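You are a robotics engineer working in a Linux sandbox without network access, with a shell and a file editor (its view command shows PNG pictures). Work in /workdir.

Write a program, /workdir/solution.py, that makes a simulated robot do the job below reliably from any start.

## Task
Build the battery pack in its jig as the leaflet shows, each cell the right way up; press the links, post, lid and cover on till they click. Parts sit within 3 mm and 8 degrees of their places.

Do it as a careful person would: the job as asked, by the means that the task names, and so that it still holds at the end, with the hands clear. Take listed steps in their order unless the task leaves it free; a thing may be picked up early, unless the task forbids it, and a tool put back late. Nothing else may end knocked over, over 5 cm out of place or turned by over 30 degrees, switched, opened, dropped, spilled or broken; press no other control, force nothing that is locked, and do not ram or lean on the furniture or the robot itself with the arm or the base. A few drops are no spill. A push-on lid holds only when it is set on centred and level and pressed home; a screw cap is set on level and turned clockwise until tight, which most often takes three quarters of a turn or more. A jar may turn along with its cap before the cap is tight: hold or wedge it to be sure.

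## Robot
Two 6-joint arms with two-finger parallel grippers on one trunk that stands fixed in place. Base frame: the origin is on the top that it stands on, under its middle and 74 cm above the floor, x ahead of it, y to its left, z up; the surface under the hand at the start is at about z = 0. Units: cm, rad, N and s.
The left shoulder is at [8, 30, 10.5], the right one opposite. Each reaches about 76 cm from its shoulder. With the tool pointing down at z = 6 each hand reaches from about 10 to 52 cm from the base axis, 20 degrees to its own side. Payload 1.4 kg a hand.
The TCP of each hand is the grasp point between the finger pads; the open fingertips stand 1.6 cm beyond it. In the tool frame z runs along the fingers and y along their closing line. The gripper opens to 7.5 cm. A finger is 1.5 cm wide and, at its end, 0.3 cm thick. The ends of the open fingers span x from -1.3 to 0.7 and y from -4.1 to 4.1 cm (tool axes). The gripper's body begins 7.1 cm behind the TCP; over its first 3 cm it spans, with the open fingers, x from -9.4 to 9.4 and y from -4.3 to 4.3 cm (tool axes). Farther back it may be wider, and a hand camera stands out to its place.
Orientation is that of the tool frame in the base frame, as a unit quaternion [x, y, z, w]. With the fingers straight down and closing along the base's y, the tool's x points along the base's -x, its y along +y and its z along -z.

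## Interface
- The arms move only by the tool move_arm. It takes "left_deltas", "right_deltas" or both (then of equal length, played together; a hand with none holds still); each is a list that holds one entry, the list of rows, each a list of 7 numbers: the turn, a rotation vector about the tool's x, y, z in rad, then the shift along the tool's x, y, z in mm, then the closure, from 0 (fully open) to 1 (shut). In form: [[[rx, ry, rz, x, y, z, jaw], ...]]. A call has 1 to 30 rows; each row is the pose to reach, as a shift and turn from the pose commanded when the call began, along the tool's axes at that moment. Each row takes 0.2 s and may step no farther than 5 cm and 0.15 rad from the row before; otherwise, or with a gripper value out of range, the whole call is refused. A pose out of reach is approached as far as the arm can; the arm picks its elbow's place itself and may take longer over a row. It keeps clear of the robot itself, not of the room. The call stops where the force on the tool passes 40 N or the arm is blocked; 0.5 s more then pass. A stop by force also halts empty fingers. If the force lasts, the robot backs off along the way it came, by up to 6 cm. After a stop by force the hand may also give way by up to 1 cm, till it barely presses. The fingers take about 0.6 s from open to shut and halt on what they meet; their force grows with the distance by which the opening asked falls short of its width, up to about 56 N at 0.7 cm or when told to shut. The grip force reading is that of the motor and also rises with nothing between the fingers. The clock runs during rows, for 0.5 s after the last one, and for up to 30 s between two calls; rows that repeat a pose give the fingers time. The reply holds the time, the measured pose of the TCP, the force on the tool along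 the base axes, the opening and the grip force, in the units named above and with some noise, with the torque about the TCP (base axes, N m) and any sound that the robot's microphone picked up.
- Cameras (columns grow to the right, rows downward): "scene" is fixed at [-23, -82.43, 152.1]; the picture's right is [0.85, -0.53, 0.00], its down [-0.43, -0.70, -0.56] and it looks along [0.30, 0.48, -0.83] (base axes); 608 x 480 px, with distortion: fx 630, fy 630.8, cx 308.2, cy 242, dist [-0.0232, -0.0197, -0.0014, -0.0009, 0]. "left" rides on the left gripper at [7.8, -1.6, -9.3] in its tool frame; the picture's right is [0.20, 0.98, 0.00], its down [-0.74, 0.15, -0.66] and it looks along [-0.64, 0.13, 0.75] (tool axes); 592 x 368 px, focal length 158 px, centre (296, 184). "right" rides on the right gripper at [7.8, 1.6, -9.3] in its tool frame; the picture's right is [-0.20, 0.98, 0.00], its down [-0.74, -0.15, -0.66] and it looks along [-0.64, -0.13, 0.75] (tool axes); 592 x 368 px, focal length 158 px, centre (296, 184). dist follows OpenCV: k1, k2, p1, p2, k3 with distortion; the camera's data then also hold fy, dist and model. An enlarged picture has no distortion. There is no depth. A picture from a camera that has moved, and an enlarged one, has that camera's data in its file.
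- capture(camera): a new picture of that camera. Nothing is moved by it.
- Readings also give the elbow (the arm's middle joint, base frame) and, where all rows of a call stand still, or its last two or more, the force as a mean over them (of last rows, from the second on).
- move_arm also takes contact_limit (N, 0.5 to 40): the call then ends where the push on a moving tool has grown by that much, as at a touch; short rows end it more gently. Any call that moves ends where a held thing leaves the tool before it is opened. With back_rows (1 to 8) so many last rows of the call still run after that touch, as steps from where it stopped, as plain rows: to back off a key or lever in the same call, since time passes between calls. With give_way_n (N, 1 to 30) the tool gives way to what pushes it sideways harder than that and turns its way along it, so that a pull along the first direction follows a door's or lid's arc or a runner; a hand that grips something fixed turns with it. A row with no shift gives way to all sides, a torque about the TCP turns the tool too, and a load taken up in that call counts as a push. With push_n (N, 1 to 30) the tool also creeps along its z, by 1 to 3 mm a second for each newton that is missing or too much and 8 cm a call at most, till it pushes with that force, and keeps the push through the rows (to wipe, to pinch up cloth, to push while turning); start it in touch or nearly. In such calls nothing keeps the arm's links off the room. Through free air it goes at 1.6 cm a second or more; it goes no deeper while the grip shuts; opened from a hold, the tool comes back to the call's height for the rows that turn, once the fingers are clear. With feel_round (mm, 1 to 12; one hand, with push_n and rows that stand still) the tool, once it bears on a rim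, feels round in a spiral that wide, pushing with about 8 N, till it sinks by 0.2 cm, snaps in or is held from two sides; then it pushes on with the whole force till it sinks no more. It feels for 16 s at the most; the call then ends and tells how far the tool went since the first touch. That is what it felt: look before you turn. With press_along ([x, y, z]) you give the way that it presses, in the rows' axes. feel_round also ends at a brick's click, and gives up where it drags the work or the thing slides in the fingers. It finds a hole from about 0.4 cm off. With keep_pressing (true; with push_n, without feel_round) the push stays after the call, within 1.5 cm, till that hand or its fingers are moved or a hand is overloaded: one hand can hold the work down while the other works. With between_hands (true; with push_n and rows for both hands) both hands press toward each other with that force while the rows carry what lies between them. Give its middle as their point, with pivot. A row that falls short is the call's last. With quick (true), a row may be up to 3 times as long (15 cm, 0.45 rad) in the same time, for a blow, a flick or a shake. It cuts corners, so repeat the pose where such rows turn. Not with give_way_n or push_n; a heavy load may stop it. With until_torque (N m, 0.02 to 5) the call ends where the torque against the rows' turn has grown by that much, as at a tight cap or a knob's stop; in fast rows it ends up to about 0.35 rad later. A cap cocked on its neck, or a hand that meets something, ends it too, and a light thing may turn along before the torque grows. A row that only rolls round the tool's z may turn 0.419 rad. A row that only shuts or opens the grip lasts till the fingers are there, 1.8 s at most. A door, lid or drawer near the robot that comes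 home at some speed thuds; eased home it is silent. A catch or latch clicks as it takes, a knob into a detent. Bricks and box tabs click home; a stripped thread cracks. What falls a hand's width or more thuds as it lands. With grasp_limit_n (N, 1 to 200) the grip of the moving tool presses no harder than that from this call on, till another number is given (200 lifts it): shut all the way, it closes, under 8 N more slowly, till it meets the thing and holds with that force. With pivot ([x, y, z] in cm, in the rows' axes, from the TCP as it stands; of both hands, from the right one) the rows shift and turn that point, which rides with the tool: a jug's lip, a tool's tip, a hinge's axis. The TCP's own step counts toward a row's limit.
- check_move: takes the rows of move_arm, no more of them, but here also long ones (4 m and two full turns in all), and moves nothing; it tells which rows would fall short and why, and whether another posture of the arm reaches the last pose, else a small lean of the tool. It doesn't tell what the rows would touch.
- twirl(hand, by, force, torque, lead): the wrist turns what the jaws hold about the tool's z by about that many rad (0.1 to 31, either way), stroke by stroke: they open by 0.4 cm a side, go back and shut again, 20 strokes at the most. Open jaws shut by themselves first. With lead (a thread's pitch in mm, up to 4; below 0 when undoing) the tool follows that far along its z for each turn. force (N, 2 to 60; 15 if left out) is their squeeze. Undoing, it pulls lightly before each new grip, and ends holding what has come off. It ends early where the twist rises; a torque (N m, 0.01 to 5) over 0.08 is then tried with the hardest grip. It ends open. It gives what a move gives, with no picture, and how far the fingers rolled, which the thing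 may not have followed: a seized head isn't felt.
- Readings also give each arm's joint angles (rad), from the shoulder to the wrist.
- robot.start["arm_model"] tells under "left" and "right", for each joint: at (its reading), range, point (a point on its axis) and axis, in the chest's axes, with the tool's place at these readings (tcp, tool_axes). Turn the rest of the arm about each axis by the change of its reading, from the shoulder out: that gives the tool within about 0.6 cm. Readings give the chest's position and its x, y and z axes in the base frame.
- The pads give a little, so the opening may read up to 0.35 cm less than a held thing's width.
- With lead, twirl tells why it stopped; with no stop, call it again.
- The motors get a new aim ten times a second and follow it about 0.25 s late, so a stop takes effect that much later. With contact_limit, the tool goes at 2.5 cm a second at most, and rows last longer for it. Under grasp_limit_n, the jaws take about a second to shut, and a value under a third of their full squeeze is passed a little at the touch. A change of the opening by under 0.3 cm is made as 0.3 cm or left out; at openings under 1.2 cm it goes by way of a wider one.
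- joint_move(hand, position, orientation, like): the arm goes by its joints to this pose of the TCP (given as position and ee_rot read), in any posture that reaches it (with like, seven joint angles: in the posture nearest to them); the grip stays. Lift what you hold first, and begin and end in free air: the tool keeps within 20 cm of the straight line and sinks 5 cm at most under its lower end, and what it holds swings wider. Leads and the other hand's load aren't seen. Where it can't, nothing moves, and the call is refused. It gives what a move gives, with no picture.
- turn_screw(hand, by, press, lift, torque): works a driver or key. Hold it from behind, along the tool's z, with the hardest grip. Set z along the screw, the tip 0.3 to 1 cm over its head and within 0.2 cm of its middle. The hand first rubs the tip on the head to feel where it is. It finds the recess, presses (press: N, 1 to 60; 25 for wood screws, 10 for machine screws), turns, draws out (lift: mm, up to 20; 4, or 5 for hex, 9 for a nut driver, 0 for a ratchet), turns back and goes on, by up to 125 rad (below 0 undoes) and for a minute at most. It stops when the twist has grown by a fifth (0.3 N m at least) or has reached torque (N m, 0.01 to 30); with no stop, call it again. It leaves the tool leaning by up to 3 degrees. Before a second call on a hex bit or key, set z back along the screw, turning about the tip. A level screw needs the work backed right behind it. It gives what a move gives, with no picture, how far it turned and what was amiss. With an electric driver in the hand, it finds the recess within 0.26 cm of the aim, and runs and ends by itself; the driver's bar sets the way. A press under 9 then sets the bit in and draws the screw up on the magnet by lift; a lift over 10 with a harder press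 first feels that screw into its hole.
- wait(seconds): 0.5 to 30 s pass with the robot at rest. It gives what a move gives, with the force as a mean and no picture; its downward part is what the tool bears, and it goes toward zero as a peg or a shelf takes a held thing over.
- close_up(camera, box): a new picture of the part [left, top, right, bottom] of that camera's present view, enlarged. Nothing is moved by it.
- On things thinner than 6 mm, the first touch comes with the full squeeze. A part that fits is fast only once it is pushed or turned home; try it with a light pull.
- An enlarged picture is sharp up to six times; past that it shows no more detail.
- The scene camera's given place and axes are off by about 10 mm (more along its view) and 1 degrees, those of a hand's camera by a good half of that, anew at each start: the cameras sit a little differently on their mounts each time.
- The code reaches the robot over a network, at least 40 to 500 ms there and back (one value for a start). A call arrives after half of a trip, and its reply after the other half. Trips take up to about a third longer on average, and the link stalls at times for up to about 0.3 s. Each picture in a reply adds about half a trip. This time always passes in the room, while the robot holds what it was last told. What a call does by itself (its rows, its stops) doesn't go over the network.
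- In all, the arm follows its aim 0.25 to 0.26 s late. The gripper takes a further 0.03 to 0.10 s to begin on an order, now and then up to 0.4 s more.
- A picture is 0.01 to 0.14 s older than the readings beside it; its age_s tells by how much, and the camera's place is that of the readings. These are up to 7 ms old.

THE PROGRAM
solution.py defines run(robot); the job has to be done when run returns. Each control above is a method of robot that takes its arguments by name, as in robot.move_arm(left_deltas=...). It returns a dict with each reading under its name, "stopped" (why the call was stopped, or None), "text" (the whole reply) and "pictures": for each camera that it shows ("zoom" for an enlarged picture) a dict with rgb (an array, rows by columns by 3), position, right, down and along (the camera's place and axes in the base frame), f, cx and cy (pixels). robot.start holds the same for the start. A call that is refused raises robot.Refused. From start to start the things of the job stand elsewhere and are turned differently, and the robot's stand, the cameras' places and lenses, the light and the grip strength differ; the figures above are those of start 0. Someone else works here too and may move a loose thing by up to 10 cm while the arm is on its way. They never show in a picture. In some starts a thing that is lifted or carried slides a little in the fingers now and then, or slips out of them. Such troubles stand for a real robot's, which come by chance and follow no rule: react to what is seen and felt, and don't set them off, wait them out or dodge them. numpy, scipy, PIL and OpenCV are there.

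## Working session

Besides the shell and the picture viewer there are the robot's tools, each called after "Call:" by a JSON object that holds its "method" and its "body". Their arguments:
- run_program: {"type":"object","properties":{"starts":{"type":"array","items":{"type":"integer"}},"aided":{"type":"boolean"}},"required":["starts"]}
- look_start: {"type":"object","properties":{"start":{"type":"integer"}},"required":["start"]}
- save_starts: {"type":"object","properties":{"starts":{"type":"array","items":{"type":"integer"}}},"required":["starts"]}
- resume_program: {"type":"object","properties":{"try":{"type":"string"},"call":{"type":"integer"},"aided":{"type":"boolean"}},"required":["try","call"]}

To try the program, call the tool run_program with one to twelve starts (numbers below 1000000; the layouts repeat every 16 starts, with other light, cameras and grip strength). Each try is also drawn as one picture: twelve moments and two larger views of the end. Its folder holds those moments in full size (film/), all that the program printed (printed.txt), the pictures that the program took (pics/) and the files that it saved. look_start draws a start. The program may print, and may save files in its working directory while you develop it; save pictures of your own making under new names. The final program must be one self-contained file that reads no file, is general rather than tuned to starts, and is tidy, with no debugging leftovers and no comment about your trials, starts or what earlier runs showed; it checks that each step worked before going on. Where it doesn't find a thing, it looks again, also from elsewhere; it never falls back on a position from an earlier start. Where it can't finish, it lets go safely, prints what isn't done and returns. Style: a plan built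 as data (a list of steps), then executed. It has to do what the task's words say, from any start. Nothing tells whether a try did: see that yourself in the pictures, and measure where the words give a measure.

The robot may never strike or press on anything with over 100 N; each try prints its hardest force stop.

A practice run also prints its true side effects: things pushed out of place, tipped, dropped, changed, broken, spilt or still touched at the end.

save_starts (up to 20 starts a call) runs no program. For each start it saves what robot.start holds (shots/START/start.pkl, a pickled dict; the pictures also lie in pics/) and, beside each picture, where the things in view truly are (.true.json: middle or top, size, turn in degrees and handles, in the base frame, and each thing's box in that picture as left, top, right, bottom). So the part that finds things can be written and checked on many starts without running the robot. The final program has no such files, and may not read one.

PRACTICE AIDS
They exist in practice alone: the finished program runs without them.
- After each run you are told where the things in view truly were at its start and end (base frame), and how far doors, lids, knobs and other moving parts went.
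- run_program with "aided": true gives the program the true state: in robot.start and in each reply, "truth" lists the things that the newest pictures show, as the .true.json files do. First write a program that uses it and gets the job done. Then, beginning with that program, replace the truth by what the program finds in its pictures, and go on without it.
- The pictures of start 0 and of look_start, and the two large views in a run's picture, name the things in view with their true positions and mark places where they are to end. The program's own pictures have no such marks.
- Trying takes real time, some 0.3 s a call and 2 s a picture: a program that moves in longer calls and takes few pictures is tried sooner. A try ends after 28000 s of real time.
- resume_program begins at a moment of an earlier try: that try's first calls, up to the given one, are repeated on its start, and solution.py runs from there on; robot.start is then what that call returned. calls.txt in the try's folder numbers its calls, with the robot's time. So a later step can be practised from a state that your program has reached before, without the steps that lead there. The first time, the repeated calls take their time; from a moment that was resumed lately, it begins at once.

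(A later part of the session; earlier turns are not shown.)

```bash
cd /workdir; cat runs/037_start1607/printed.txt; tail -60 runs/037_start1607/calls.txt | cut -c1-260; ls runs/037_start1607 runs/037_start1607/pics | head -40; wc -l src/*
```

```text
plus-up cell 4: stopped in row 6 (left hand): the held thing left the tool; the commanded pose is now the measured one
minus-up cell 5: the arm fell short
minus-up cell 5: the arm fell short
minus-up cell 5: the arm fell short
minus-up cell 5: the arm fell short
minus-up cell 5: the arm fell short
minus-up cell 5: the arm fell short
minus-up cell 5: the arm fell short
minus-up cell 5: the arm fell short
minus-up cell 5: the arm fell short
minus-up cell 5: the arm fell short
minus-up cell 5: the arm fell short
minus-up cell 5: the arm fell short
minus-up cell 5: the arm fell short
minus-up cell 5: the arm fell short
minus-up cell 5: the arm fell short
minus-up cell 5: the arm fell short
minus-up cell 5: the arm fell short
minus-up cell 5: the arm fell short
minus-up cell 5: the arm fell short
minus-up cell 5: the arm fell short
minus-up cell 5: the arm fell short
minus-up cell 5: the arm fell short
minus-up cell 5: the arm fell short
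Stopped: too many tries. Not done: minus-up cell 5, link 1, link 2, link 3, link 4, terminal post, lid, contact cover.
532 1070.8 s move_arm
533 1086.1 s move_arm
534 1086.2 s capture
535 1086.7 s close_up
536 1088.4 s move_arm
537 1089.4 s move_arm
538 1090.2 s move_arm
539 1091.0 s move_arm
540 1091.9 s move_arm
541 1109.5 s move_arm
542 1109.6 s capture
543 1110.3 s close_up
544 1111.7 s move_arm
545 1112.7 s move_arm
546 1113.5 s move_arm
547 1114.3 s move_arm
548 1115.2 s move_arm
549 1133.8 s move_arm
550 1133.9 s capture
551 1134.3 s close_up
552 1136.0 s move_arm
553 1137.0 s move_arm
554 1137.9 s move_arm
555 1138.7 s move_arm
556 1139.5 s move_arm
557 1155.0 s move_arm
558 1155.0 s capture
559 1155.7 s close_up
560 1157.1 s move_arm
561 1158.2 s move_arm
562 1159.0 s move_arm
563 1159.8 s move_arm
564 1160.6 s move_arm
565 1182.4 s move_arm
566 1182.5 s capture
567 1183.2 s close_up
568 1184.6 s move_arm
569 1185.4 s move_arm
570 1186.2 s move_arm
571 1187.0 s move_arm
572 1187.8 s move_arm
573 1203.8 s move_arm
574 1203.9 s capture
575 1204.7 s close_up
576 1206.3 s move_arm
577 1207.3 s move_arm
578 1208.2 s move_arm
579 1209.0 s move_arm
580 1209.8 s move_arm
581 1227.0 s move_arm
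582 1227.1 s capture
583 1227.8 s close_up
584 1229.3 s move_arm
585 1230.3 s move_arm
586 1231.1 s move_arm
587 1231.9 s move_arm
588 1232.7 s move_arm
589 1233.5 s move_arm
590 1234.3 s move_arm
591 1240.0 s move_arm
runs/037_start1607:
calls.txt
film
film.png
pics
printed.txt
solution.py

runs/037_start1607/pics:
000_left.json
000_left.png
000_right.json
000_right.png
000_scene.json
000_scene.png
003_right.json
003_right.png
004_zoom.json
004_zoom.png
009_right.json
009_right.png
010_zoom.json
010_zoom.png
011_zoom.json
011_zoom.png
012_zoom.json
012_zoom.png
013_zoom.json
013_zoom.png
015_zoom.json
015_zoom.png
016_zoom.json
016_zoom.png
017_zoom.json
017_zoom.png
018_zoom.json
018_zoom.png
019_zoom.json
019_zoom.png
020_zoom.json
  149 src/a_geometry.py
  137 src/b_shapes.py
  176 src/c_parts.py
  195 src/d_vision.py
  239 src/e_arm.py
  336 src/f_sight.py
  123 src/g_ground.py
  218 src/h_planner.py
  354 src/i_skills.py
   34 src/j_plan.py
 1961 total
```

```bash
cd /workdir; cat src/e_arm.py src/h_planner.py
```

```text
# ---------------------------------------------------------------- arms and things

# An arm's errors, as likely sizes: its foot's pose, joint offsets, play, the TCP, the camera's mount.
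FOOT, OFFSETS, PLAY, TIP, MOUNT = slice(0, 6), slice(6, 12), slice(12, 18), slice(18, 21), slice(21, 27)
ARM_DOUBT = np.r_[[0.02] * 3, [0.7] * 3, [0.03] * 6, 0.0025, [0.0015] * 2, [0.003] * 3, 0.08, 0.02, 0.08,
                  [0.006] * 3, [0.55] * 3]
# How far each joint trails its command, and a stir in the plane that swells and dies away.
FRICTION = np.array([4, 13, 6.5, 3.5, 4, 5.5]) / 1000
STIR = np.sin(np.linspace(0.4, PI, 17)) * np.array([np.cos(1.15 * np.arange(17)), np.sin(1.15 * np.arange(17))])


class Arm:
    """One arm. Poses given to it are true poses; it turns them into the robot's own by its errors."""

    def __init__(self, robot, side):
        self.robot, self.side = robot, side
        self.errors, self.slots = np.zeros(len(ARM_DOUBT)), None
        self.closure, self.clicked, self.held, self.width = 0.0, False, None, 0.0
        self.balance = self.table = None
        self.note(robot.start)
        self.aim = self.joints_at_look = self.joints

    def note(self, reply):
        pose = shift(*reply[self.side + "_position"])
        pose[:3, :3] = Rotation.from_quat(reply[self.side + "_ee_rot"]).as_matrix()
        self.joints = backward(self.side, pose)
        self.gap, self.push = reply[self.side + "_finger_gap"], reply[self.side + "_ft_force"][Z]

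    def dropped(self):
        return self.held is not None and self.gap < 0.4

    def correct(self, step):
        self.errors += step

    def foot(self, errors):
        return shoulder(self.side) @ nudge(errors[..., FOOT]) @ inverse(shoulder(self.side))

    def axis(self):
        return (self.foot(self.errors) @ shoulder(self.side))[:2, 3]

    def place(self, joints=None, errors=None):
        """The true pose of the tool."""
        joints = self.joints if joints is None else joints
        errors = self.errors if errors is None else errors
        tool = forward(self.side, joints + errors[..., OFFSETS] + errors[..., PLAY])
        return self.foot(errors) @ tool @ shift(*errors[..., TIP].T)

    def distance(self, pose):
        """How far the tool is from a pose; height counts less."""
        return length((self.place() - pose)[:3, 3] * [1, 1, 0.45])

    def mount(self, errors=None):
        return camera_mount(self.side) @ nudge((self.errors if errors is None else errors)[..., MOUNT])

    def eye(self, joints=None):
        return self.place(joints) @ self.mount()

    def joints_for(self, poses):
        own = inverse(self.foot(self.errors)) @ poses @ shift(*-self.errors[TIP])
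        return backward(self.side, own) - self.errors[OFFSETS] - self.errors[PLAY]

    def play(self, rows, **options):
        """Commands rows of joint angles; tells whether it got to the end without a touch."""
        for first in range(0, len(rows), 30):
            some = rows[first:first + 30]
            steps = offset(forward(self.side, self.aim), forward(self.side, some)) * [1, 1, 1, 10, 10, 10]
            deltas = [step + [self.closure] for step in steps.tolist()]
            try:
                reply = self.robot.move_arm(**{self.side + "_deltas": [deltas]}, **options)
            except self.robot.Refused as refusal:
                raise Trouble(refusal) from None
            self.note(reply)
            self.clicked |= any(sound in reply["text"].partition("heard:")[2] for sound in ("click", "snap"))
            stopped, short = reply["stopped"] or "", " short" in reply["text"]
            self.aim = self.joints if stopped or short else some[-1]
            if "as much as was asked" in stopped:
                return False
            if stopped or self.dropped():
                raise Trouble(stopped or f"the {self.held.kind.name} has left the fingers")
            if short and self.distance(self.place(some[-1])) > 1:
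                raise Trouble("the arm fell short")
        return True

    def spaced(self, path, pace):
        """Rows along a path of joint angles (a function of 0 to 1), easing in and out."""
        for count in itertools.count(2):
            share = np.linspace(0, 1, count)
            rows = path((share - 0.1 * np.sin(2 * PI * share))[:, None])
            poses = forward(self.side, rows)
            steps = offset(poses[:-1], poses[1:])
            if length(steps[:, :3]).max() < 0.11 and length(steps[:, 3:]).max() < pace:
                return rows[1:]

    def line(self, joints, pose, pace):
        start = self.place(joints)
        step = offset(start, pose)
        return self.spaced(lambda share: self.joints_for(start @ nudge(share * step)), pace)

    def lead(self, rows, free=True, **options):
        """Moves through rows with each joint's command ahead of it by its friction. In free air, what
        is left over at the end tells how far the arm stands off its command."""
        if np.abs(self.aim - self.joints).max() > 0.04:
            self.relax()
        ahead, commands = self.aim - self.joints, []
        for before, row in zip([self.joints, *rows], rows):
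            ahead = np.clip(ahead + 5 * (row - before), -FRICTION, FRICTION)
            commands.append(row + ahead)
        arrived = self.play(np.array(commands), **options)
        if arrived and free:
            self.aim = self.aim + 0.6 * (self.joints - rows[-1])
        return arrived

    def follow(self, stations):
        """Goes by the joints from station to station."""
        self.lead(np.concatenate([self.spaced(lambda share: start + share * (end - start), 3.6)
                                  for start, end in zip([self.joints, *stations], stations)]))

    def slide(self, pose, pace=1.0, **options):
        """Goes in a straight line; tells whether it got there."""
        return self.lead(self.line(self.joints, pose, pace), **options)

    def feel_down(self, pose):
        """Goes down to a pose, unless it touches something; a first light touch may be no more than friction."""
        return any(self.slide(pose, contact_limit=limit) or self.place()[Z, 3] - pose[Z, 3] < 0.4
                   for limit in (9, 12, 15))

    def reach(self, pose, within):
        """Goes to a pose, and again while it is farther off than that; tells whether it came near."""
        for _ in range(4):
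            if self.distance(pose) > within:
                self.slide(pose)
        return self.distance(pose) < 2 * within

    def rise(self, height):
        self.slide(shift(z=height) @ self.place())

    def lean(self, pose, stir=0.0):
        """Aims at a pose beyond what the tool touches, and stirs round it that far."""
        rows = self.line(self.aim, pose, 0.4)
        self.play(np.r_[rows, self.joints_for(shift(*stir * STIR) @ pose)] if stir else rows)

    def relax(self):
        start, end = self.aim, self.joints
        self.play(self.spaced(lambda share: start + share * (end - start), 1.0))

    def open_to(self, gap):
        closure = float(np.clip(1 - gap / FULL_GAP, 0, 1))
        if closure != self.closure:
            self.closure = closure
            self.play(self.aim[None])


class Thing:
    """A thing on the bench. Its pose is in its holder's axes (a hand, or the thing that it is built
    onto), or the table's; it is None while the thing has to be looked for. A thing that has fallen onto
    others lies askew."""

    def __init__(self, kind):
        self.kind, self.shape = kind, kind.shape
        self.pose = self.holder = self.slots = None
        self.askew = False

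    @property
    def loose(self):
        return bool(self.kind.grasps) and self.holder is None

    def place(self):
        return self.pose if self.holder is None else self.holder.place() @ self.pose

    def middle(self):
        return carry(self.place(), self.shape.middle[None])[0]

    def correct(self, step):
        if self.pose is not None:
            self.pose = self.pose @ nudge(step)


def doubt(pose, turns, shifts):
    """The spread of a pose in its own axes, for likely turns and shifts along the axes that it is given in."""
    back = np.kron(np.eye(2), pose[:3, :3].T) * np.r_[turns, shifts]
    return back @ back.T


class Belief:
    """A Kalman filter over the errors of the arms and the poses of the things."""

    def __init__(self, arms, things):
        self.members, size = [*arms, *things], 0
        for member in self.members:
            count = len(ARM_DOUBT) if member in arms else 6
            member.slots, size = np.arange(size, size + count), size + count
        self.spread = np.zeros((size, size))
        for arm in arms:
            self.restart(arm, np.diag(ARM_DOUBT ** 2))

    def restart(self, member, spread):
        self.spread[member.slots] = self.spread[:, member.slots] = 0
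        self.loosen(member, spread)

    def loosen(self, member, spread):
        self.spread[np.ix_(member.slots, member.slots)] += spread

    def forget_play(self, arm):
        """The farther an arm has gone since its last look, the less is known about its play."""
        way = length(arm.joints - arm.joints_at_look)
        kept = 0.85 * math.exp(-way / 0.4) if way > 1e-4 else 1.0
        slots, arm.joints_at_look = arm.slots[PLAY], arm.joints
        arm.errors[PLAY] *= kept
        self.spread[slots] *= kept
        self.spread[:, slots] *= kept
        self.spread[slots, slots] += (1 - kept ** 2) * ARM_DOUBT[PLAY] ** 2

    def expect(self, arm, thing):
        """The thing's pose for the arm's camera, how that hangs on the state, and its spread."""
        tiny, world = 1e-5, thing.place()
        seen = inverse(arm.eye()) @ world
        errors = arm.errors + tiny * np.eye(len(ARM_DOUBT))
        tools = arm.place() if thing.holder is arm else arm.place(errors=errors)
        slopes = np.zeros((6, len(self.spread)))
        slopes[:, arm.slots] = offset(seen, inverse(tools @ arm.mount(errors)) @ world).T / tiny
        member = thing
        while isinstance(member, Thing) and member.slots is not None:
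            place = member.place()
            slopes[:, member.slots] = offset(world, place @ nudge(tiny * np.eye(6)) @ inverse(place) @ world).T / tiny
            member = member.holder
        radius, sight = thing.shape.radius, inverse(seen)[:3, 3] - thing.shape.middle
        spread = slopes @ self.spread @ slopes.T + np.diag([(0.001 + 0.01 / radius) ** 2] * 3 + [1e-4] * 3)
        spread[3:, 3:] += np.outer(sight, sight) * (0.0005 + 0.008 / radius) ** 2
        return seen, slopes, spread

    def learn(self, slopes, spread, step, information):
        prior = np.linalg.inv(spread)
        gain = self.spread @ slopes.T @ prior
        self.spread -= gain @ (spread - np.linalg.inv(prior + information)) @ gain.T
        self.spread = (self.spread + self.spread.T) / 2
        for member in self.members:
            member.correct(gain[member.slots] @ step)


# ---------------------------------------------------------------- planning

OPEN_TO_TAKE, OPEN_TO_LEAVE = 1.5, 0.6
RETREAT = 3.0
STOP_COST = 5.0
PARKED = -0.55


@dataclass
class Goal:
    """Where a part is to end, and how far above that it may be let go."""
    pose: np.ndarray
    drops: tuple = (0.0,)


@dataclass
class Move:
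    """An arm's next errand: to take a thing, or to leave it at a pose (final, or a stop on the way)."""
    arm: Arm
    thing: Thing
    grasp: Grasp
    tool: np.ndarray
    target: np.ndarray = None
    drop: float = 0.0
    final: bool = False


def above(tool, height):
    """The pose from which the fingers come down: straight above, but square to their closing line."""
    way = unit(EYE[Z, :3] - tool[..., Z, Y, None] * tool[..., :3, Y])
    return shift(*np.moveaxis(height * way, -1, 0)) @ tool


def raised(arm, joints, height):
    """A posture lifted till the tool is that high: straight up as far as that goes, then by the shoulder
    or, from close to the arm's axis, toward the tucked posture."""
    pose = arm.place(joints)
    for posture in arm.joints_for(shift(z=np.linspace(0, max(height - pose[Z, 3], 0), 12)) @ pose):
        if joint_room(posture) < min(0.1, joint_room(joints) - 1e-6):
            break
        joints = posture
    if length(pose[:2, 3] - arm.axis()) > TUCKED_RADIUS:
        postures = joints - np.outer(np.arange(0, min(1.0, joints[1] - LOWEST[1] - 0.1), 0.01), np.eye(6)[1])
    else:
        postures = np.linspace(joints, np.r_[tucked(arm, heading_of(arm, joints))[:5], joints[5]], 40)
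    high = arm.place(postures)[:, Z, 3] > height - 0.01
    return postures[high.argmax() if high.any() else -1]


def tucked(arm, heading):
    return backward(arm.side, over_table(arm.side, heading, TUCKED_RADIUS, TUCKED_HEIGHT))


def heading_of(arm, joints):
    return float(np.clip(-SIDES[arm.side] * joints[0], -1.3, 1.25))


def swung(arm, joints):
    """The same posture, turned away from the mast."""
    return np.r_[-SIDES[arm.side] * min(heading_of(arm, joints), 0.8), joints[1:]]


class Planner:
    """Chooses arms, grasps, stops and routes for the bench as it is known just now."""

    def __init__(self, arms, relief, failures, daring):
        self.arms, self.relief, self.failures, self.slack = arms, relief, failures, 0.15 * daring

    def robot_room(self, arm, joints, gaps, points):
        """How far the hand stays from its own arm and from the other, which is parked."""
        other = self.arms[arm is self.arms[0]]
        points = carry(inverse(other.foot(other.errors)), points)
        return np.min([own_room(arm, joints, gaps), column_room(other.side, tucked(other, PARKED), points) - 2.0,
                       box_room(PLATES[other.side], points) - 0.2], 0)

    def tool_costs(self, arm, tools, gaps, lift):
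        """How awkward each tool pose is, coming down from that far above; infinite where it will not do."""
        costs = np.full(tools.shape[:-2], np.inf)
        some = (np.abs(tools[..., Z, Y]) < 0.48) & (tools[..., Z, Z] < -0.3)
        joints = arm.joints_for(np.stack([tools[some], above(tools[some], lift)]))
        room = joint_room(joints).min(0)
        some[some], joints, room = room > 0.07, joints[:, room > 0.07], room[room > 0.07]
        if not some.any():
            return costs
        tools, gaps = tools[some], np.broadcast_to(gaps, some.shape)[some]
        fingers, body = hand_points(arm, joints[0], gaps)
        under, aside = self.relief.room(fingers, FINE), np.full(len(gaps), np.inf)
        close = (distances(self.arms, tools[:, :2, 3]).min(1) < 20) | (tools[:, X, 3] < 12)
        if close.any():
            points = np.concatenate([fingers[close], body[close]], 1)
            aside[close] = np.min([self.robot_room(arm, each, gaps[close], points) for each in joints[:, close]], 0)
        failed = sum(length(tools[:, :3] * [8, 8, 8, 1] - move.tool[:3] * [8, 8, 8, 1]).max(1) < 2
                     for move in self.failures if move.arm is arm)
        clear = (under > -0.1) & (aside > -self.slack) & (self.relief.room(body, NEAR) > 0.8)
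        costs[some] = (np.where(clear, 0, np.inf)
                       + 30 * np.maximum(0.17 - under, 0) + 0.7 * (self.relief.room(fingers, NEAR) < 0.12)
                       + 4 * np.maximum(1.0 - aside, 0) ** 2 + np.clip(2.3 - self.relief.room(body, WIDE), 0, 2)
                       + 40 * np.maximum(0.3 - room, 0) ** 2 + 4 * (1 + tools[:, Z, Z]) + 0.5 * failed ** 2
                       + 10 * tools[:, Z, Y] ** 2)
        return costs

    def fits(self, arm, tool, gap):
        return np.isfinite(self.tool_costs(arm, tool[None], gap, RETREAT)[0])

    def hold_costs(self, holds, kind, poses, openings=(OPEN_TO_TAKE,), lift=RETREAT):
        """For each pose of a part and each hold (an arm and a grasp): the least cost, and the tool's pose for it."""
        costs, tools = [], []
        for arm, some in itertools.groupby(holds, key=lambda hold: hold[0]):
            chosen = [grasp for _, grasp in some]
            options = poses[:, None, None] @ kind.twins[:, None] @ np.array([grasp.pose for grasp in chosen])
            widths = np.array([grasp.width for grasp in chosen])
            each = np.max([self.tool_costs(arm, options, widths + opening, lift) for opening in openings], 0)
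            costs.append(each.min(1))
            tools.append(np.take_along_axis(options, each.argmin(1)[:, None, :, None, None], 1)[:, 0])
        return np.concatenate(costs, 1), np.concatenate(tools, 1)

    def hover(self, kind, pose):
        """How far above this pose a part is clear of all around it."""
        return max(0.9 - self.relief.room(carry(pose, np.r_[kind.shape.corners, kind.shape.spots]) * [1, 1, 0], NEAR)
                   - carry(pose, kind.shape.corners)[:, Z].min(), 1.2)

    def stops(self, kind, rests):
        """Groups of poses on free table at which a part can be set down, one group for each spot."""
        reach = distances(self.arms, SQUARES).min(1)
        spots = SQUARES[self.relief.bare & (reach < 48) & (reach > 16) & (SQUARES[:, X] > 14)]
        around = grid(*[np.linspace(-1, 1, 13)] * 2, [0])
        around = around[length(around) <= 1] * (kind.shape.radius + 0.5)
        spots = spots[self.relief.room(np.c_[spots, np.zeros(len(spots))][:, None] + around, WIDE) == 0]
        lies, groups = np.concatenate([kind.turned(rest) for rest in rests]), []
        while len(spots):
            spot = spots[np.argmin(distances(self.arms, spots).max(1))]
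            spots = spots[length(spots - spot) > (6 if len(lies) > 2 else 3.5)]
            groups.append(shift(*spot) @ lies)
        return groups

    def stop_move(self, arm, stops):
        """The cheapest of these stops for the thing that an arm holds, if one will do."""
        grasp = Grasp(inverse(arm.held.pose), arm.width, 0)
        costs, tools = self.hold_costs([(arm, grasp)], arm.held.kind, stops)
        if np.isfinite(costs.min()):
            return Move(arm, arm.held, grasp, tools[costs.argmin(), 0], stops[costs.argmin()])

    def any_stop(self, arm):
        """A move that rids an arm of what it holds, if need be from a little above the table."""
        stops = np.concatenate(self.stops(arm.held.kind, arm.held.kind.rests) or [[EYE]])
        for drop in (0.0, 0.5, 1.0):
            move = self.stop_move(arm, shift(z=drop) @ stops)
            if move:
                return move
        raise Trouble("there is no room on the table")

    def next_move(self, things, goal):
        """The first move on the cheapest way for one of these like things to the goal, if there is a way."""
        kind, held = things[0].kind, isinstance(things[0].holder, Arm)
        holds = [(arm, grasp) for arm in self.arms for grasp in kind.grasps]
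        if held:
            arm = things[0].holder
            holds.append((arm, Grasp(inverse(things[0].pose), arm.width, 0)))
            taking, take_tools = np.r_[[np.inf] * (len(holds) - 1), 0][None], None
        else:
            places = np.array([thing.place() for thing in things])
            taking, take_tools = self.hold_costs(holds, kind, places)
        own = np.array([grasp.cost for _, grasp in holds])
        lift = max(self.hover(kind, goal.pose) - min(goal.drops), RETREAT)
        ends = [self.hold_costs(holds, kind, shift(z=[drop]) @ goal.pose, (0, OPEN_TO_LEAVE), max(lift - drop, RETREAT))
                for drop in goal.drops]
        ending = np.concatenate([costs + drop for (costs, _), drop in zip(ends, goal.drops)])
        to_go = ending.min(0)
        for rests, bearable in ((kind.rests[:kind.parks], STOP_COST + 1), (kind.rests, 8 * STOP_COST)):
            groups = self.stops(kind, rests) if len(rests) and (taking + own + to_go).min() > bearable else []
            if groups:
                stops = np.concatenate(groups)
                stopping = np.concatenate([self.hold_costs(holds, kind, group)[0] for group in groups])
                regrasps = np.where(np.arange(len(holds)) < len(holds) - held, own, np.inf)
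                for _ in range(4):
                    by_stop = stopping + STOP_COST + (stopping + regrasps + to_go).min(1, keepdims=True)
                    to_go = np.minimum(to_go, by_stop.min(0))
        totals = taking + own + to_go
        which, hold = np.unravel_index(totals.argmin(), totals.shape)
        if not np.isfinite(totals.min()):
            return None
        arm, grasp = holds[hold]
        if not held:
            return Move(arm, things[which], grasp, take_tools[which, hold])
        if ending[:, hold].min() == to_go[hold]:
            end = ending[:, hold].argmin()
            return Move(arm, things[0], grasp, ends[end][1][0, hold], goal.pose, goal.drops[end], True)
        return self.stop_move(arm, stops[by_stop[:, hold].argmin()][None])

    def route_cost(self, arm, stations):
        """How much of a route passes close to something; infinite if it passes too close."""
        joints = np.concatenate([np.linspace(start, end, int(np.abs(end - start).max() / 0.025) + 2)
                                 for start, end in zip(stations, stations[1:])])
        points = list(hand_points(arm, joints, arm.gap))
        if arm.held:
            points.append(carry(arm.place(joints) @ arm.held.pose, arm.held.shape.corners))
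        points = np.concatenate(points, 1)
        near, wide = (self.relief.room(points, margin) for margin in (NEAR, WIDE))
        aside = self.robot_room(arm, joints, arm.gap, points)
        if near.min() < 0.6 or aside.min() < -0.6 - self.slack:
            return np.inf
        return np.clip(2 - np.minimum(wide, aside), 0, 2).sum() + 0.01 * len(joints)

    def route(self, arm, end):
        """Stations from where the arm is to a posture: up, across and down, or else first swung away from the
        mast, or drawn in close to its own axis."""
        start = arm.joints
        routes = [[raised(arm, start, height), raised(arm, end, height)] for height in (11, 14, 17, 21)]
        routes += [[first, swung(arm, first), swung(arm, last), last] for first, last in routes] + [
            [first, tucked(arm, heading_of(arm, first)), tucked(arm, heading_of(arm, last)), last]
            for first, last in routes[1:3]]
        costs = [self.route_cost(arm, stations) + 0.1 * number for number, stations in enumerate(routes)]
        if not np.isfinite(min(costs)):
            raise Trouble("the way is blocked")
        stations = [start, *routes[np.argmin(costs)], end]
        return [one for before, one in zip(stations, stations[1:]) if np.abs(one - before).max() > 1e-6] or [end]
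```

```bash
cd /workdir; cat src/i_skills.py src/j_plan.py
```

```text
# ---------------------------------------------------------------- doing the work

# Looks over the bench, as (heading, radius, height, roll): the ring is always taken, the rest while things are missing.
RING = [(heading, TUCKED_RADIUS, TUCKED_HEIGHT, 0) for heading in (1.25, 0.65, 0.05, -0.55)]
FARTHER = [(0.95, 32, 15, 0), (0.35, 32, 15, 0), (-0.25, 32, 15, 0), (-0.85, 28, 15, 0),
           (0.1, 38, 14, 1.5), (0.7, 38, 14, -1.5), (0.9, 22, 17, 1.7), (-0.2, 22, 17, -1.7)]
INWARD = [(heading, 17, 12.5, 0, -0.22) for heading in (1.2, 0.6, 0.0, -0.6)]
# Where a part that sticks on its way in is tried next, aside from its line.
PECKS = [(0, 0), (0, 0), (0.17, 0), (-0.17, 0), (0, 0.17), (0, -0.17),
         (0.2, 0.2), (-0.2, -0.2), (0.2, -0.2), (-0.2, 0.2)]
ATTEMPTS, MOST_DARING = 24, 5
HARDEST_PUSH = 33


@dataclass
class Step:
    """Sets a part on its seat, a pose in the axes of the thing that takes it. At the entered height over
    its seat it is past every rim; it is then pressed till it clicks, or let go at one of the drops."""
    name: str
    kind: Kind
    onto: Kind
    seat: np.ndarray
    entered: float
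    clicks: bool = False
    drops: tuple = (0.0,)


def nearest_twin(kind, pose, grip, tool):
    """Of the tool poses that hold a part at this pose, the one most like a given one."""
    options = pose @ kind.twins @ grip
    return options[length(offset(tool, options)[:, :3]).argmin()]


class Builder(Sight):
    """Carries out steps."""

    def __init__(self, robot):
        super().__init__(robot)
        self.ground = Ground(self.arms)
        self.failures, self.daring, self.just_put = [], 0, None
        self.looks = [(arm, look) for looks in (FARTHER, INWARD, RING) for arm in self.arms[::-1] for look in looks]

    def planner(self, wanted=None):
        """A planner for the bench as it is; a wanted thing that lies askew is not in its own way."""
        standing = [thing for thing in self.known()
                    if not isinstance(thing.holder, Arm) and not (thing is wanted and thing.askew)]
        return Planner(self.arms, Relief(self.ground, self.arms, standing, self.daring), self.failures, self.daring)

    def park(self, arm):
        if np.abs(arm.joints - tucked(arm, PARKED)).max() > 0.1:
            arm.follow(self.planner().route(arm, tucked(arm, PARKED)))

    def travel(self, arm, joints):
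        for other in self.arms:
            if other is not arm:
                self.park(other)
        arm.follow(self.planner().route(arm, joints))

    def view(self, arm):
        """Takes in all that the camera shows: landmarks, things that have gone, things that were missing."""
        picture = self.picture(arm)
        self.ground.pictures.append((arm, arm.joints, picture))
        ranges = {thing: length(thing.middle() - arm.eye()[:3, 3]) for thing in self.known()}
        for thing, distance in ranges.items():
            if thing.kind is not CELL and distance < 60 and self.in_view(arm, picture, thing)[0] > 0.5:
                if not self.tied(arm):
                    self.look(arm, thing)
                elif not thing.kind.grasps and distance < 45:
                    self.look(arm, thing, picture)
        if self.tied(arm):
            for thing in [thing for thing, distance in ranges.items() if thing.loose and distance < 30]:
                share, paint = self.in_view(arm, picture, thing)
                if share > 0.7 and paint < 0.1:
                    self.find_again(arm, thing)
            self.discover(arm, picture)

    def look_again(self, spot):
        """Lines up every look of both arms, first those toward a spot."""
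        looks = [(arm, look) for arm in self.arms for look in RING + FARTHER + INWARD]
        middles = [carry(over_table(arm.side, *look), np.array([[-9, 0, look[2]]]))[0] for arm, look in looks]
        self.looks = [looks[index] for index in np.argsort(length(middles - spot * [1, 1, 0]))]

    def lose(self, thing):
        self.look_again(thing.middle())
        thing.pose = thing.holder = None

    def find_again(self, arm, thing):
        """Measures a loose thing afresh; it counts as missing if it is not about where it was."""
        pose, middle, picture = thing.pose, thing.middle(), self.close_picture(arm, thing, 1.0)
        thing.pose = None
        if not self.identify(arm, picture, thing, middle, self.at_work, pose):
            self.look_again(middle)
        return thing.pose is not None

    def begin(self):
        for arm in self.arms:
            arm.follow([tucked(arm, PARKED / 2)])
        for arm in self.arms[::-1]:
            self.calibrate(arm)
            arm.open_to(0)
            for heading, *_ in RING:
                arm.follow([tucked(arm, heading)])
                self.view(arm)
        self.search(*KINDS)
        self.at_work = True

    def search(self, *kinds):
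        """Works through the looks that are lined up while a thing of these kinds is missing."""
        for _ in range(len(self.looks)):
            if not any(self.missing(kind) for kind in kinds):
                return
            arm, look = self.looks.pop(0)
            with contextlib.suppress(Trouble):
                arm.open_to(0)
                self.travel(arm, backward(arm.side, over_table(arm.side, *look)))
                self.view(arm)

    def take(self, move):
        """Picks a thing up, unless a look from above shows that the plan no longer fits."""
        arm, thing, grasp = move.arm, move.thing, move.grasp
        opening = grasp.width + OPEN_TO_TAKE
        arm.open_to(min(arm.gap, opening))
        self.travel(arm, raised(arm, arm.joints_for(move.tool), move.tool[Z, 3] + 7))
        arm.open_to(opening)
        self.view(arm)
        if thing.pose is None or length(thing.middle() - move.tool[:3, 3]) > thing.shape.radius + 3:
            return
        if not self.find_again(arm, thing):
            return self.view(arm)
        tool = nearest_twin(thing.kind, thing.place(), grasp.pose, move.tool)
        step = offset(move.tool, tool)
        if length(step[:3]) > 0.4 or length(step[3:]) > 3 or not self.planner(thing).fits(arm, tool, opening):
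            return
        arm.follow([arm.joints_for(above(tool, RETREAT))])
        if not (arm.feel_down(tool) and arm.reach(tool, 0.16)):
            raise Trouble(f"the fingers met something on their way to the {thing.kind.name}")
        arm.open_to(0)
        if abs(arm.gap - grasp.width) > 0.5:
            arm.open_to(opening)
            raise Trouble(f"the fingers missed the {thing.kind.name}")
        slip = nudge(offset(arm.place(), tool) * [0, 1, 0, 1, 0, 1])
        arm.held, arm.width = thing, grasp.width
        thing.holder, thing.pose, thing.askew = arm, slip @ inverse(grasp.pose), False
        arm.rise(RETREAT)
        self.look_in_hand(arm)

    def look_in_hand(self, arm):
        """Measures how the held thing sits in the fingers, between which it may have slid and turned."""
        self.refit(arm, arm.held, arm.held.pose,
                   [((0.02, turn, 0.02), (way, 0.05, way)) for turn, way in ((0.05, 0.2), (0.15, 0.45), (0.4, 0.9))])

    @staticmethod
    def let_go(arm):
        arm.held = None
        arm.relax()
        arm.open_to(arm.width + OPEN_TO_LEAVE)
        arm.rise(RETREAT)

    def set_down(self, move):
        """Leaves the held thing on the table."""
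        arm, thing = move.arm, move.thing
        self.travel(arm, arm.joints_for(shift(z=RETREAT) @ move.tool))
        self.look_in_hand(arm)
        tool = nearest_twin(thing.kind, move.target, inverse(thing.pose), move.tool)
        arm.slide(shift(z=0.6) @ tool)
        arm.slide(shift(z=-0.25) @ tool, pace=0.3, free=False)
        self.lay(thing, tool @ thing.pose)
        self.let_go(arm)

    def look_at_pack(self, arm, holder):
        """Measures the thing that takes a part or, if that is hidden, the one under it; tells whether it could.
        A hand that leans far over sees the base by the links on it."""
        if holder.holder:
            self.belief.loosen(holder, np.diag([0.001] * 3 + [0.02] * 3) ** 2)
        landmarks = [link for link in self.all(LINK) if link.holder is holder and arm.place()[Z, Z] > -0.75]
        seen = [self.look(arm, link) for link in landmarks] + [self.look(arm, holder, edges=0.52)]
        return any(seen) or (holder.holder and self.look_at_pack(arm, holder.holder))

    def insert(self, move, step):
        """Lines the held part up over its seat, guides it in and presses it home, unless a look from
        above shows that the plan no longer fits."""
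        arm, thing, holder = move.arm, move.thing, self.one(step.onto)
        hover = self.planner().hover(thing.kind, move.target)
        self.travel(arm, arm.joints_for(shift(z=hover - move.drop) @ move.tool))
        if not self.look_at_pack(arm, holder):
            raise Trouble(f"the {holder.kind.name} does not show clearly")
        self.look_in_hand(arm)
        seat = nearest_twin(thing.kind, holder.place() @ step.seat, inverse(thing.pose), move.tool)
        if length(offset(move.tool, shift(z=move.drop) @ seat) / [0.1, 0.1, 0.1, 0.5, 0.5, 0.5]) > 1:
            return
        arm.clicked = False
        goal = step.entered if step.clicks else move.drop + 0.12
        if not self.guide_in(arm, seat, hover - 0.5, goal, step.entered) or (step.clicks and not self.press(arm, seat)):
            arm.slide(shift(z=hover) @ seat)
            raise Trouble(f"the {thing.kind.name} does not go home")
        self.just_put = move
        self.settle(thing, step)
        self.let_go(arm)

    def settle(self, thing, step):
        """Takes a thing to be on its seat."""
        thing.holder, thing.askew = self.one(step.onto), False
        self.unsure(thing, step.seat, (0.005,) * 3, (0.03,) * 3)

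    def guide_in(self, arm, seat, height, goal, enough):
        """Brings the held part down from one height over its seat to the goal, or at least deep enough.
        Where it sticks, it is lifted a little and tried a bit aside."""
        for aside in PECKS:
            line = shift(*aside) @ seat
            arm.slide(shift(z=height) @ line)
            arm.reach(shift(z=height) @ line, 0.1)
            height = self.ease_down(arm, line, goal, enough)
            if arm.clicked or height <= max(goal, enough):
                return True
            height += 0.5
        return False

    @staticmethod
    def ease_down(arm, seat, goal, enough):
        """Lowers the held part with a light push and a stir where it sticks; gives the height that it came to."""
        stalls, height = 0, arm.place()[Z, 3] - seat[Z, 3]
        while height > goal and stalls < 1 + (height > enough) and not arm.clicked:
            before, lower = height, shift(z=max(height - 0.8, goal - 0.25)) @ seat
            if stalls:
                arm.lean(lower, stir=0.4)
            else:
                arm.slide(lower, pace=0.4, free=False)
            height = arm.place()[Z, 3] - seat[Z, 3]
            stalls = 0 if before - height > 0.3 else stalls + 1
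        return height

    @staticmethod
    def press(arm, seat):
        """Pushes down harder and harder; tells whether something clicked."""
        for depth in np.arange(0.6, 9, 0.6):
            if arm.clicked or arm.push > HARDEST_PUSH:
                break
            arm.lean(shift(z=-depth) @ seat)
        return arm.clicked

    def inspect(self, arm, thing, step):
        """Checks that a part sits on its seat; if not, it counts as loose again."""
        arm.follow([raised(arm, arm.joints, self.just_put.tool[Z, 3] + RETREAT + 3)])
        self.just_put = None
        self.look_at_pack(arm, thing.holder)
        sighting = self.refit(arm, thing, step.seat, [((0.015,) * 3, (0.05, 0.05, way)) for way in (0.2, 1.2)])
        if not step.clicks and sighting.paint < -0.2:
            self.lose(thing)
            raise Trouble(f"the {thing.kind.name} is not where it was put")
        if not step.clicks and sighting.good and (thing.pose - step.seat)[Z, 3] > min(step.entered, 0.8):
            self.lay(thing, thing.place(), askew=True)
            raise Trouble(f"the {thing.kind.name} sits too high")
        self.settle(thing, step)

    def candidates(self, step):
        """What could serve for a step: the thing in hand, else one that is in the seat's way, else all loose ones."""
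        held = [arm.held for arm in self.arms if arm.held]
        if held:
            return held
        self.search(step.kind, step.onto)
        if self.missing(step.onto):
            return []
        loose = [thing for thing in self.known() if thing.kind is step.kind and thing.loose]
        seat = self.one(step.onto).place() @ step.seat
        return [thing for thing in loose if length((thing.place() - seat)[:2, 3]) < 1.5] or loose

    def rethink(self, step, things):
        """With no way in sight, dares closer to the unknown; then also starts over with the parts."""
        self.daring += 1
        if self.daring > MOST_DARING:
            raise Hopeless(f"no way was found to get the {step.kind.name} to its place")
        if not things:
            self.look_again(np.array([30, 0, 0]))
        for thing in things if self.daring % 2 == 0 else []:
            if thing.loose:
                self.lose(thing)
            else:
                self.set_down(self.planner().any_stop(thing.holder))

    def choose(self, things, goal):
        """The next move, if there is one: first for a thing that lies askew, as it may be in the way of others."""
        for thing in things:
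            move = thing.askew and self.planner(thing).next_move([thing], goal)
            if move:
                return move
        return self.planner().next_move(things, goal)

    def advance(self, step):
        """Makes one move toward a step's end; tells whether the step is done."""
        if self.just_put:
            self.inspect(self.just_put.arm, self.just_put.thing, step)
            return True
        things, holder = self.candidates(step), self.one(step.onto)
        for thing in things:
            seated = alike(step.kind, thing.place(), holder.place() @ step.seat, 0.27, 0.3)
            if seated and thing.loose and not step.clicks:
                self.settle(thing, step)
                return True
        move = things and self.choose(things, Goal(holder.place() @ step.seat, step.drops))
        if not move:
            self.rethink(step, things)
            return False
        held = move.arm.held
        try:
            if move.target is None:
                self.take(move)
            elif move.final:
                self.insert(move, step)
            else:
                self.set_down(move)
        except Trouble:
            self.failures += [move] * (1 if move.arm.dropped() else 2)
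            raise
        self.failures += [move] * (move.arm.held is held)
        return False

    def recover(self):
        """Takes stock after some trouble, and draws the hands back from the work."""
        for arm in self.arms:
            if arm.dropped():
                self.lose(arm.held)
                arm.held = None
            arm.relax()
            if arm.place()[Z, 3] < 10:
                if not arm.held and arm.closure == 1:
                    arm.open_to(arm.gap + OPEN_TO_LEAVE)
                arm.follow([raised(arm, arm.joints, arm.place()[Z, 3] + RETREAT)])

    def accomplish(self, step):
        self.failures, self.daring, troubled = [], 0, False
        for _ in range(ATTEMPTS):
            try:
                if troubled:
                    self.recover()
                troubled = False
                if self.advance(step):
                    return
            except Trouble as trouble:
                print(f"{step.name}: {trouble}")
                troubled = True
        raise Hopeless("too many tries")

    def finish(self):
        """Sets down whatever is still held, and parks both arms."""
        for arm in self.arms:
            with contextlib.suppress(Trouble):
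                self.recover()
                if arm.held:
                    self.set_down(self.planner().any_stop(arm))
        for arm in self.arms:
            with contextlib.suppress(Trouble):
                self.park(arm)


# ---------------------------------------------------------------- the plan

HOLE_FLOOR, CELL_TOP = 0.3, 4.6
PLUS_UP = [hole for number, hole in enumerate(HOLES) if number % 4 in (1, 2)]
MINUS_UP = [hole for hole in HOLES if hole not in PLUS_UP]
CELL_DROPS = (0.0, 1.45, 1.8)

PLAN = [
    Step("base into the jig", BASE, JIG, shift(z=0.4), entered=0.35),
    Step("heat sensor into its hole", SENSOR, BASE, shift(*SENSOR_HOLE, 1.2), entered=1.0, drops=(0.0, 0.7)),
    *[Step(f"plus-up cell {number}", CELL, BASE, shift(*hole, HOLE_FLOOR), entered=1.9, drops=CELL_DROPS)
      for number, hole in enumerate(PLUS_UP, 1)],
    *[Step(f"minus-up cell {number}", CELL, BASE, shift(*hole, CELL_TOP) @ FLIPPED, entered=1.9, drops=CELL_DROPS)
      for number, hole in enumerate(MINUS_UP, 1)],
    *[Step(f"link {number}", LINK, BASE, shift(*fin, CELL_TOP), entered=0.45, clicks=True)
      for number, fin in enumerate(LINK_FINS, 1)],
    Step("terminal post", POST, BASE, shift(*POST_FIN, CELL_TOP), entered=0.45, clicks=True),
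    Step("lid", LID, BASE, shift(z=2.4), entered=0.4, clicks=True),
    Step("contact cover", COVER, LID, shift(*POST_FIN, 4.85), entered=0.6, clicks=True),
]


def run(robot):
    builder, to_do = Builder(robot), list(PLAN)
    try:
        builder.begin()
        while to_do:
            builder.accomplish(to_do[0])
            to_do.pop(0)
    except (Trouble, Hopeless, robot.Refused) as trouble:
        print(f"Stopped: {trouble}. Not done: {', '.join(step.name for step in to_do)}.")
    builder.finish()
```

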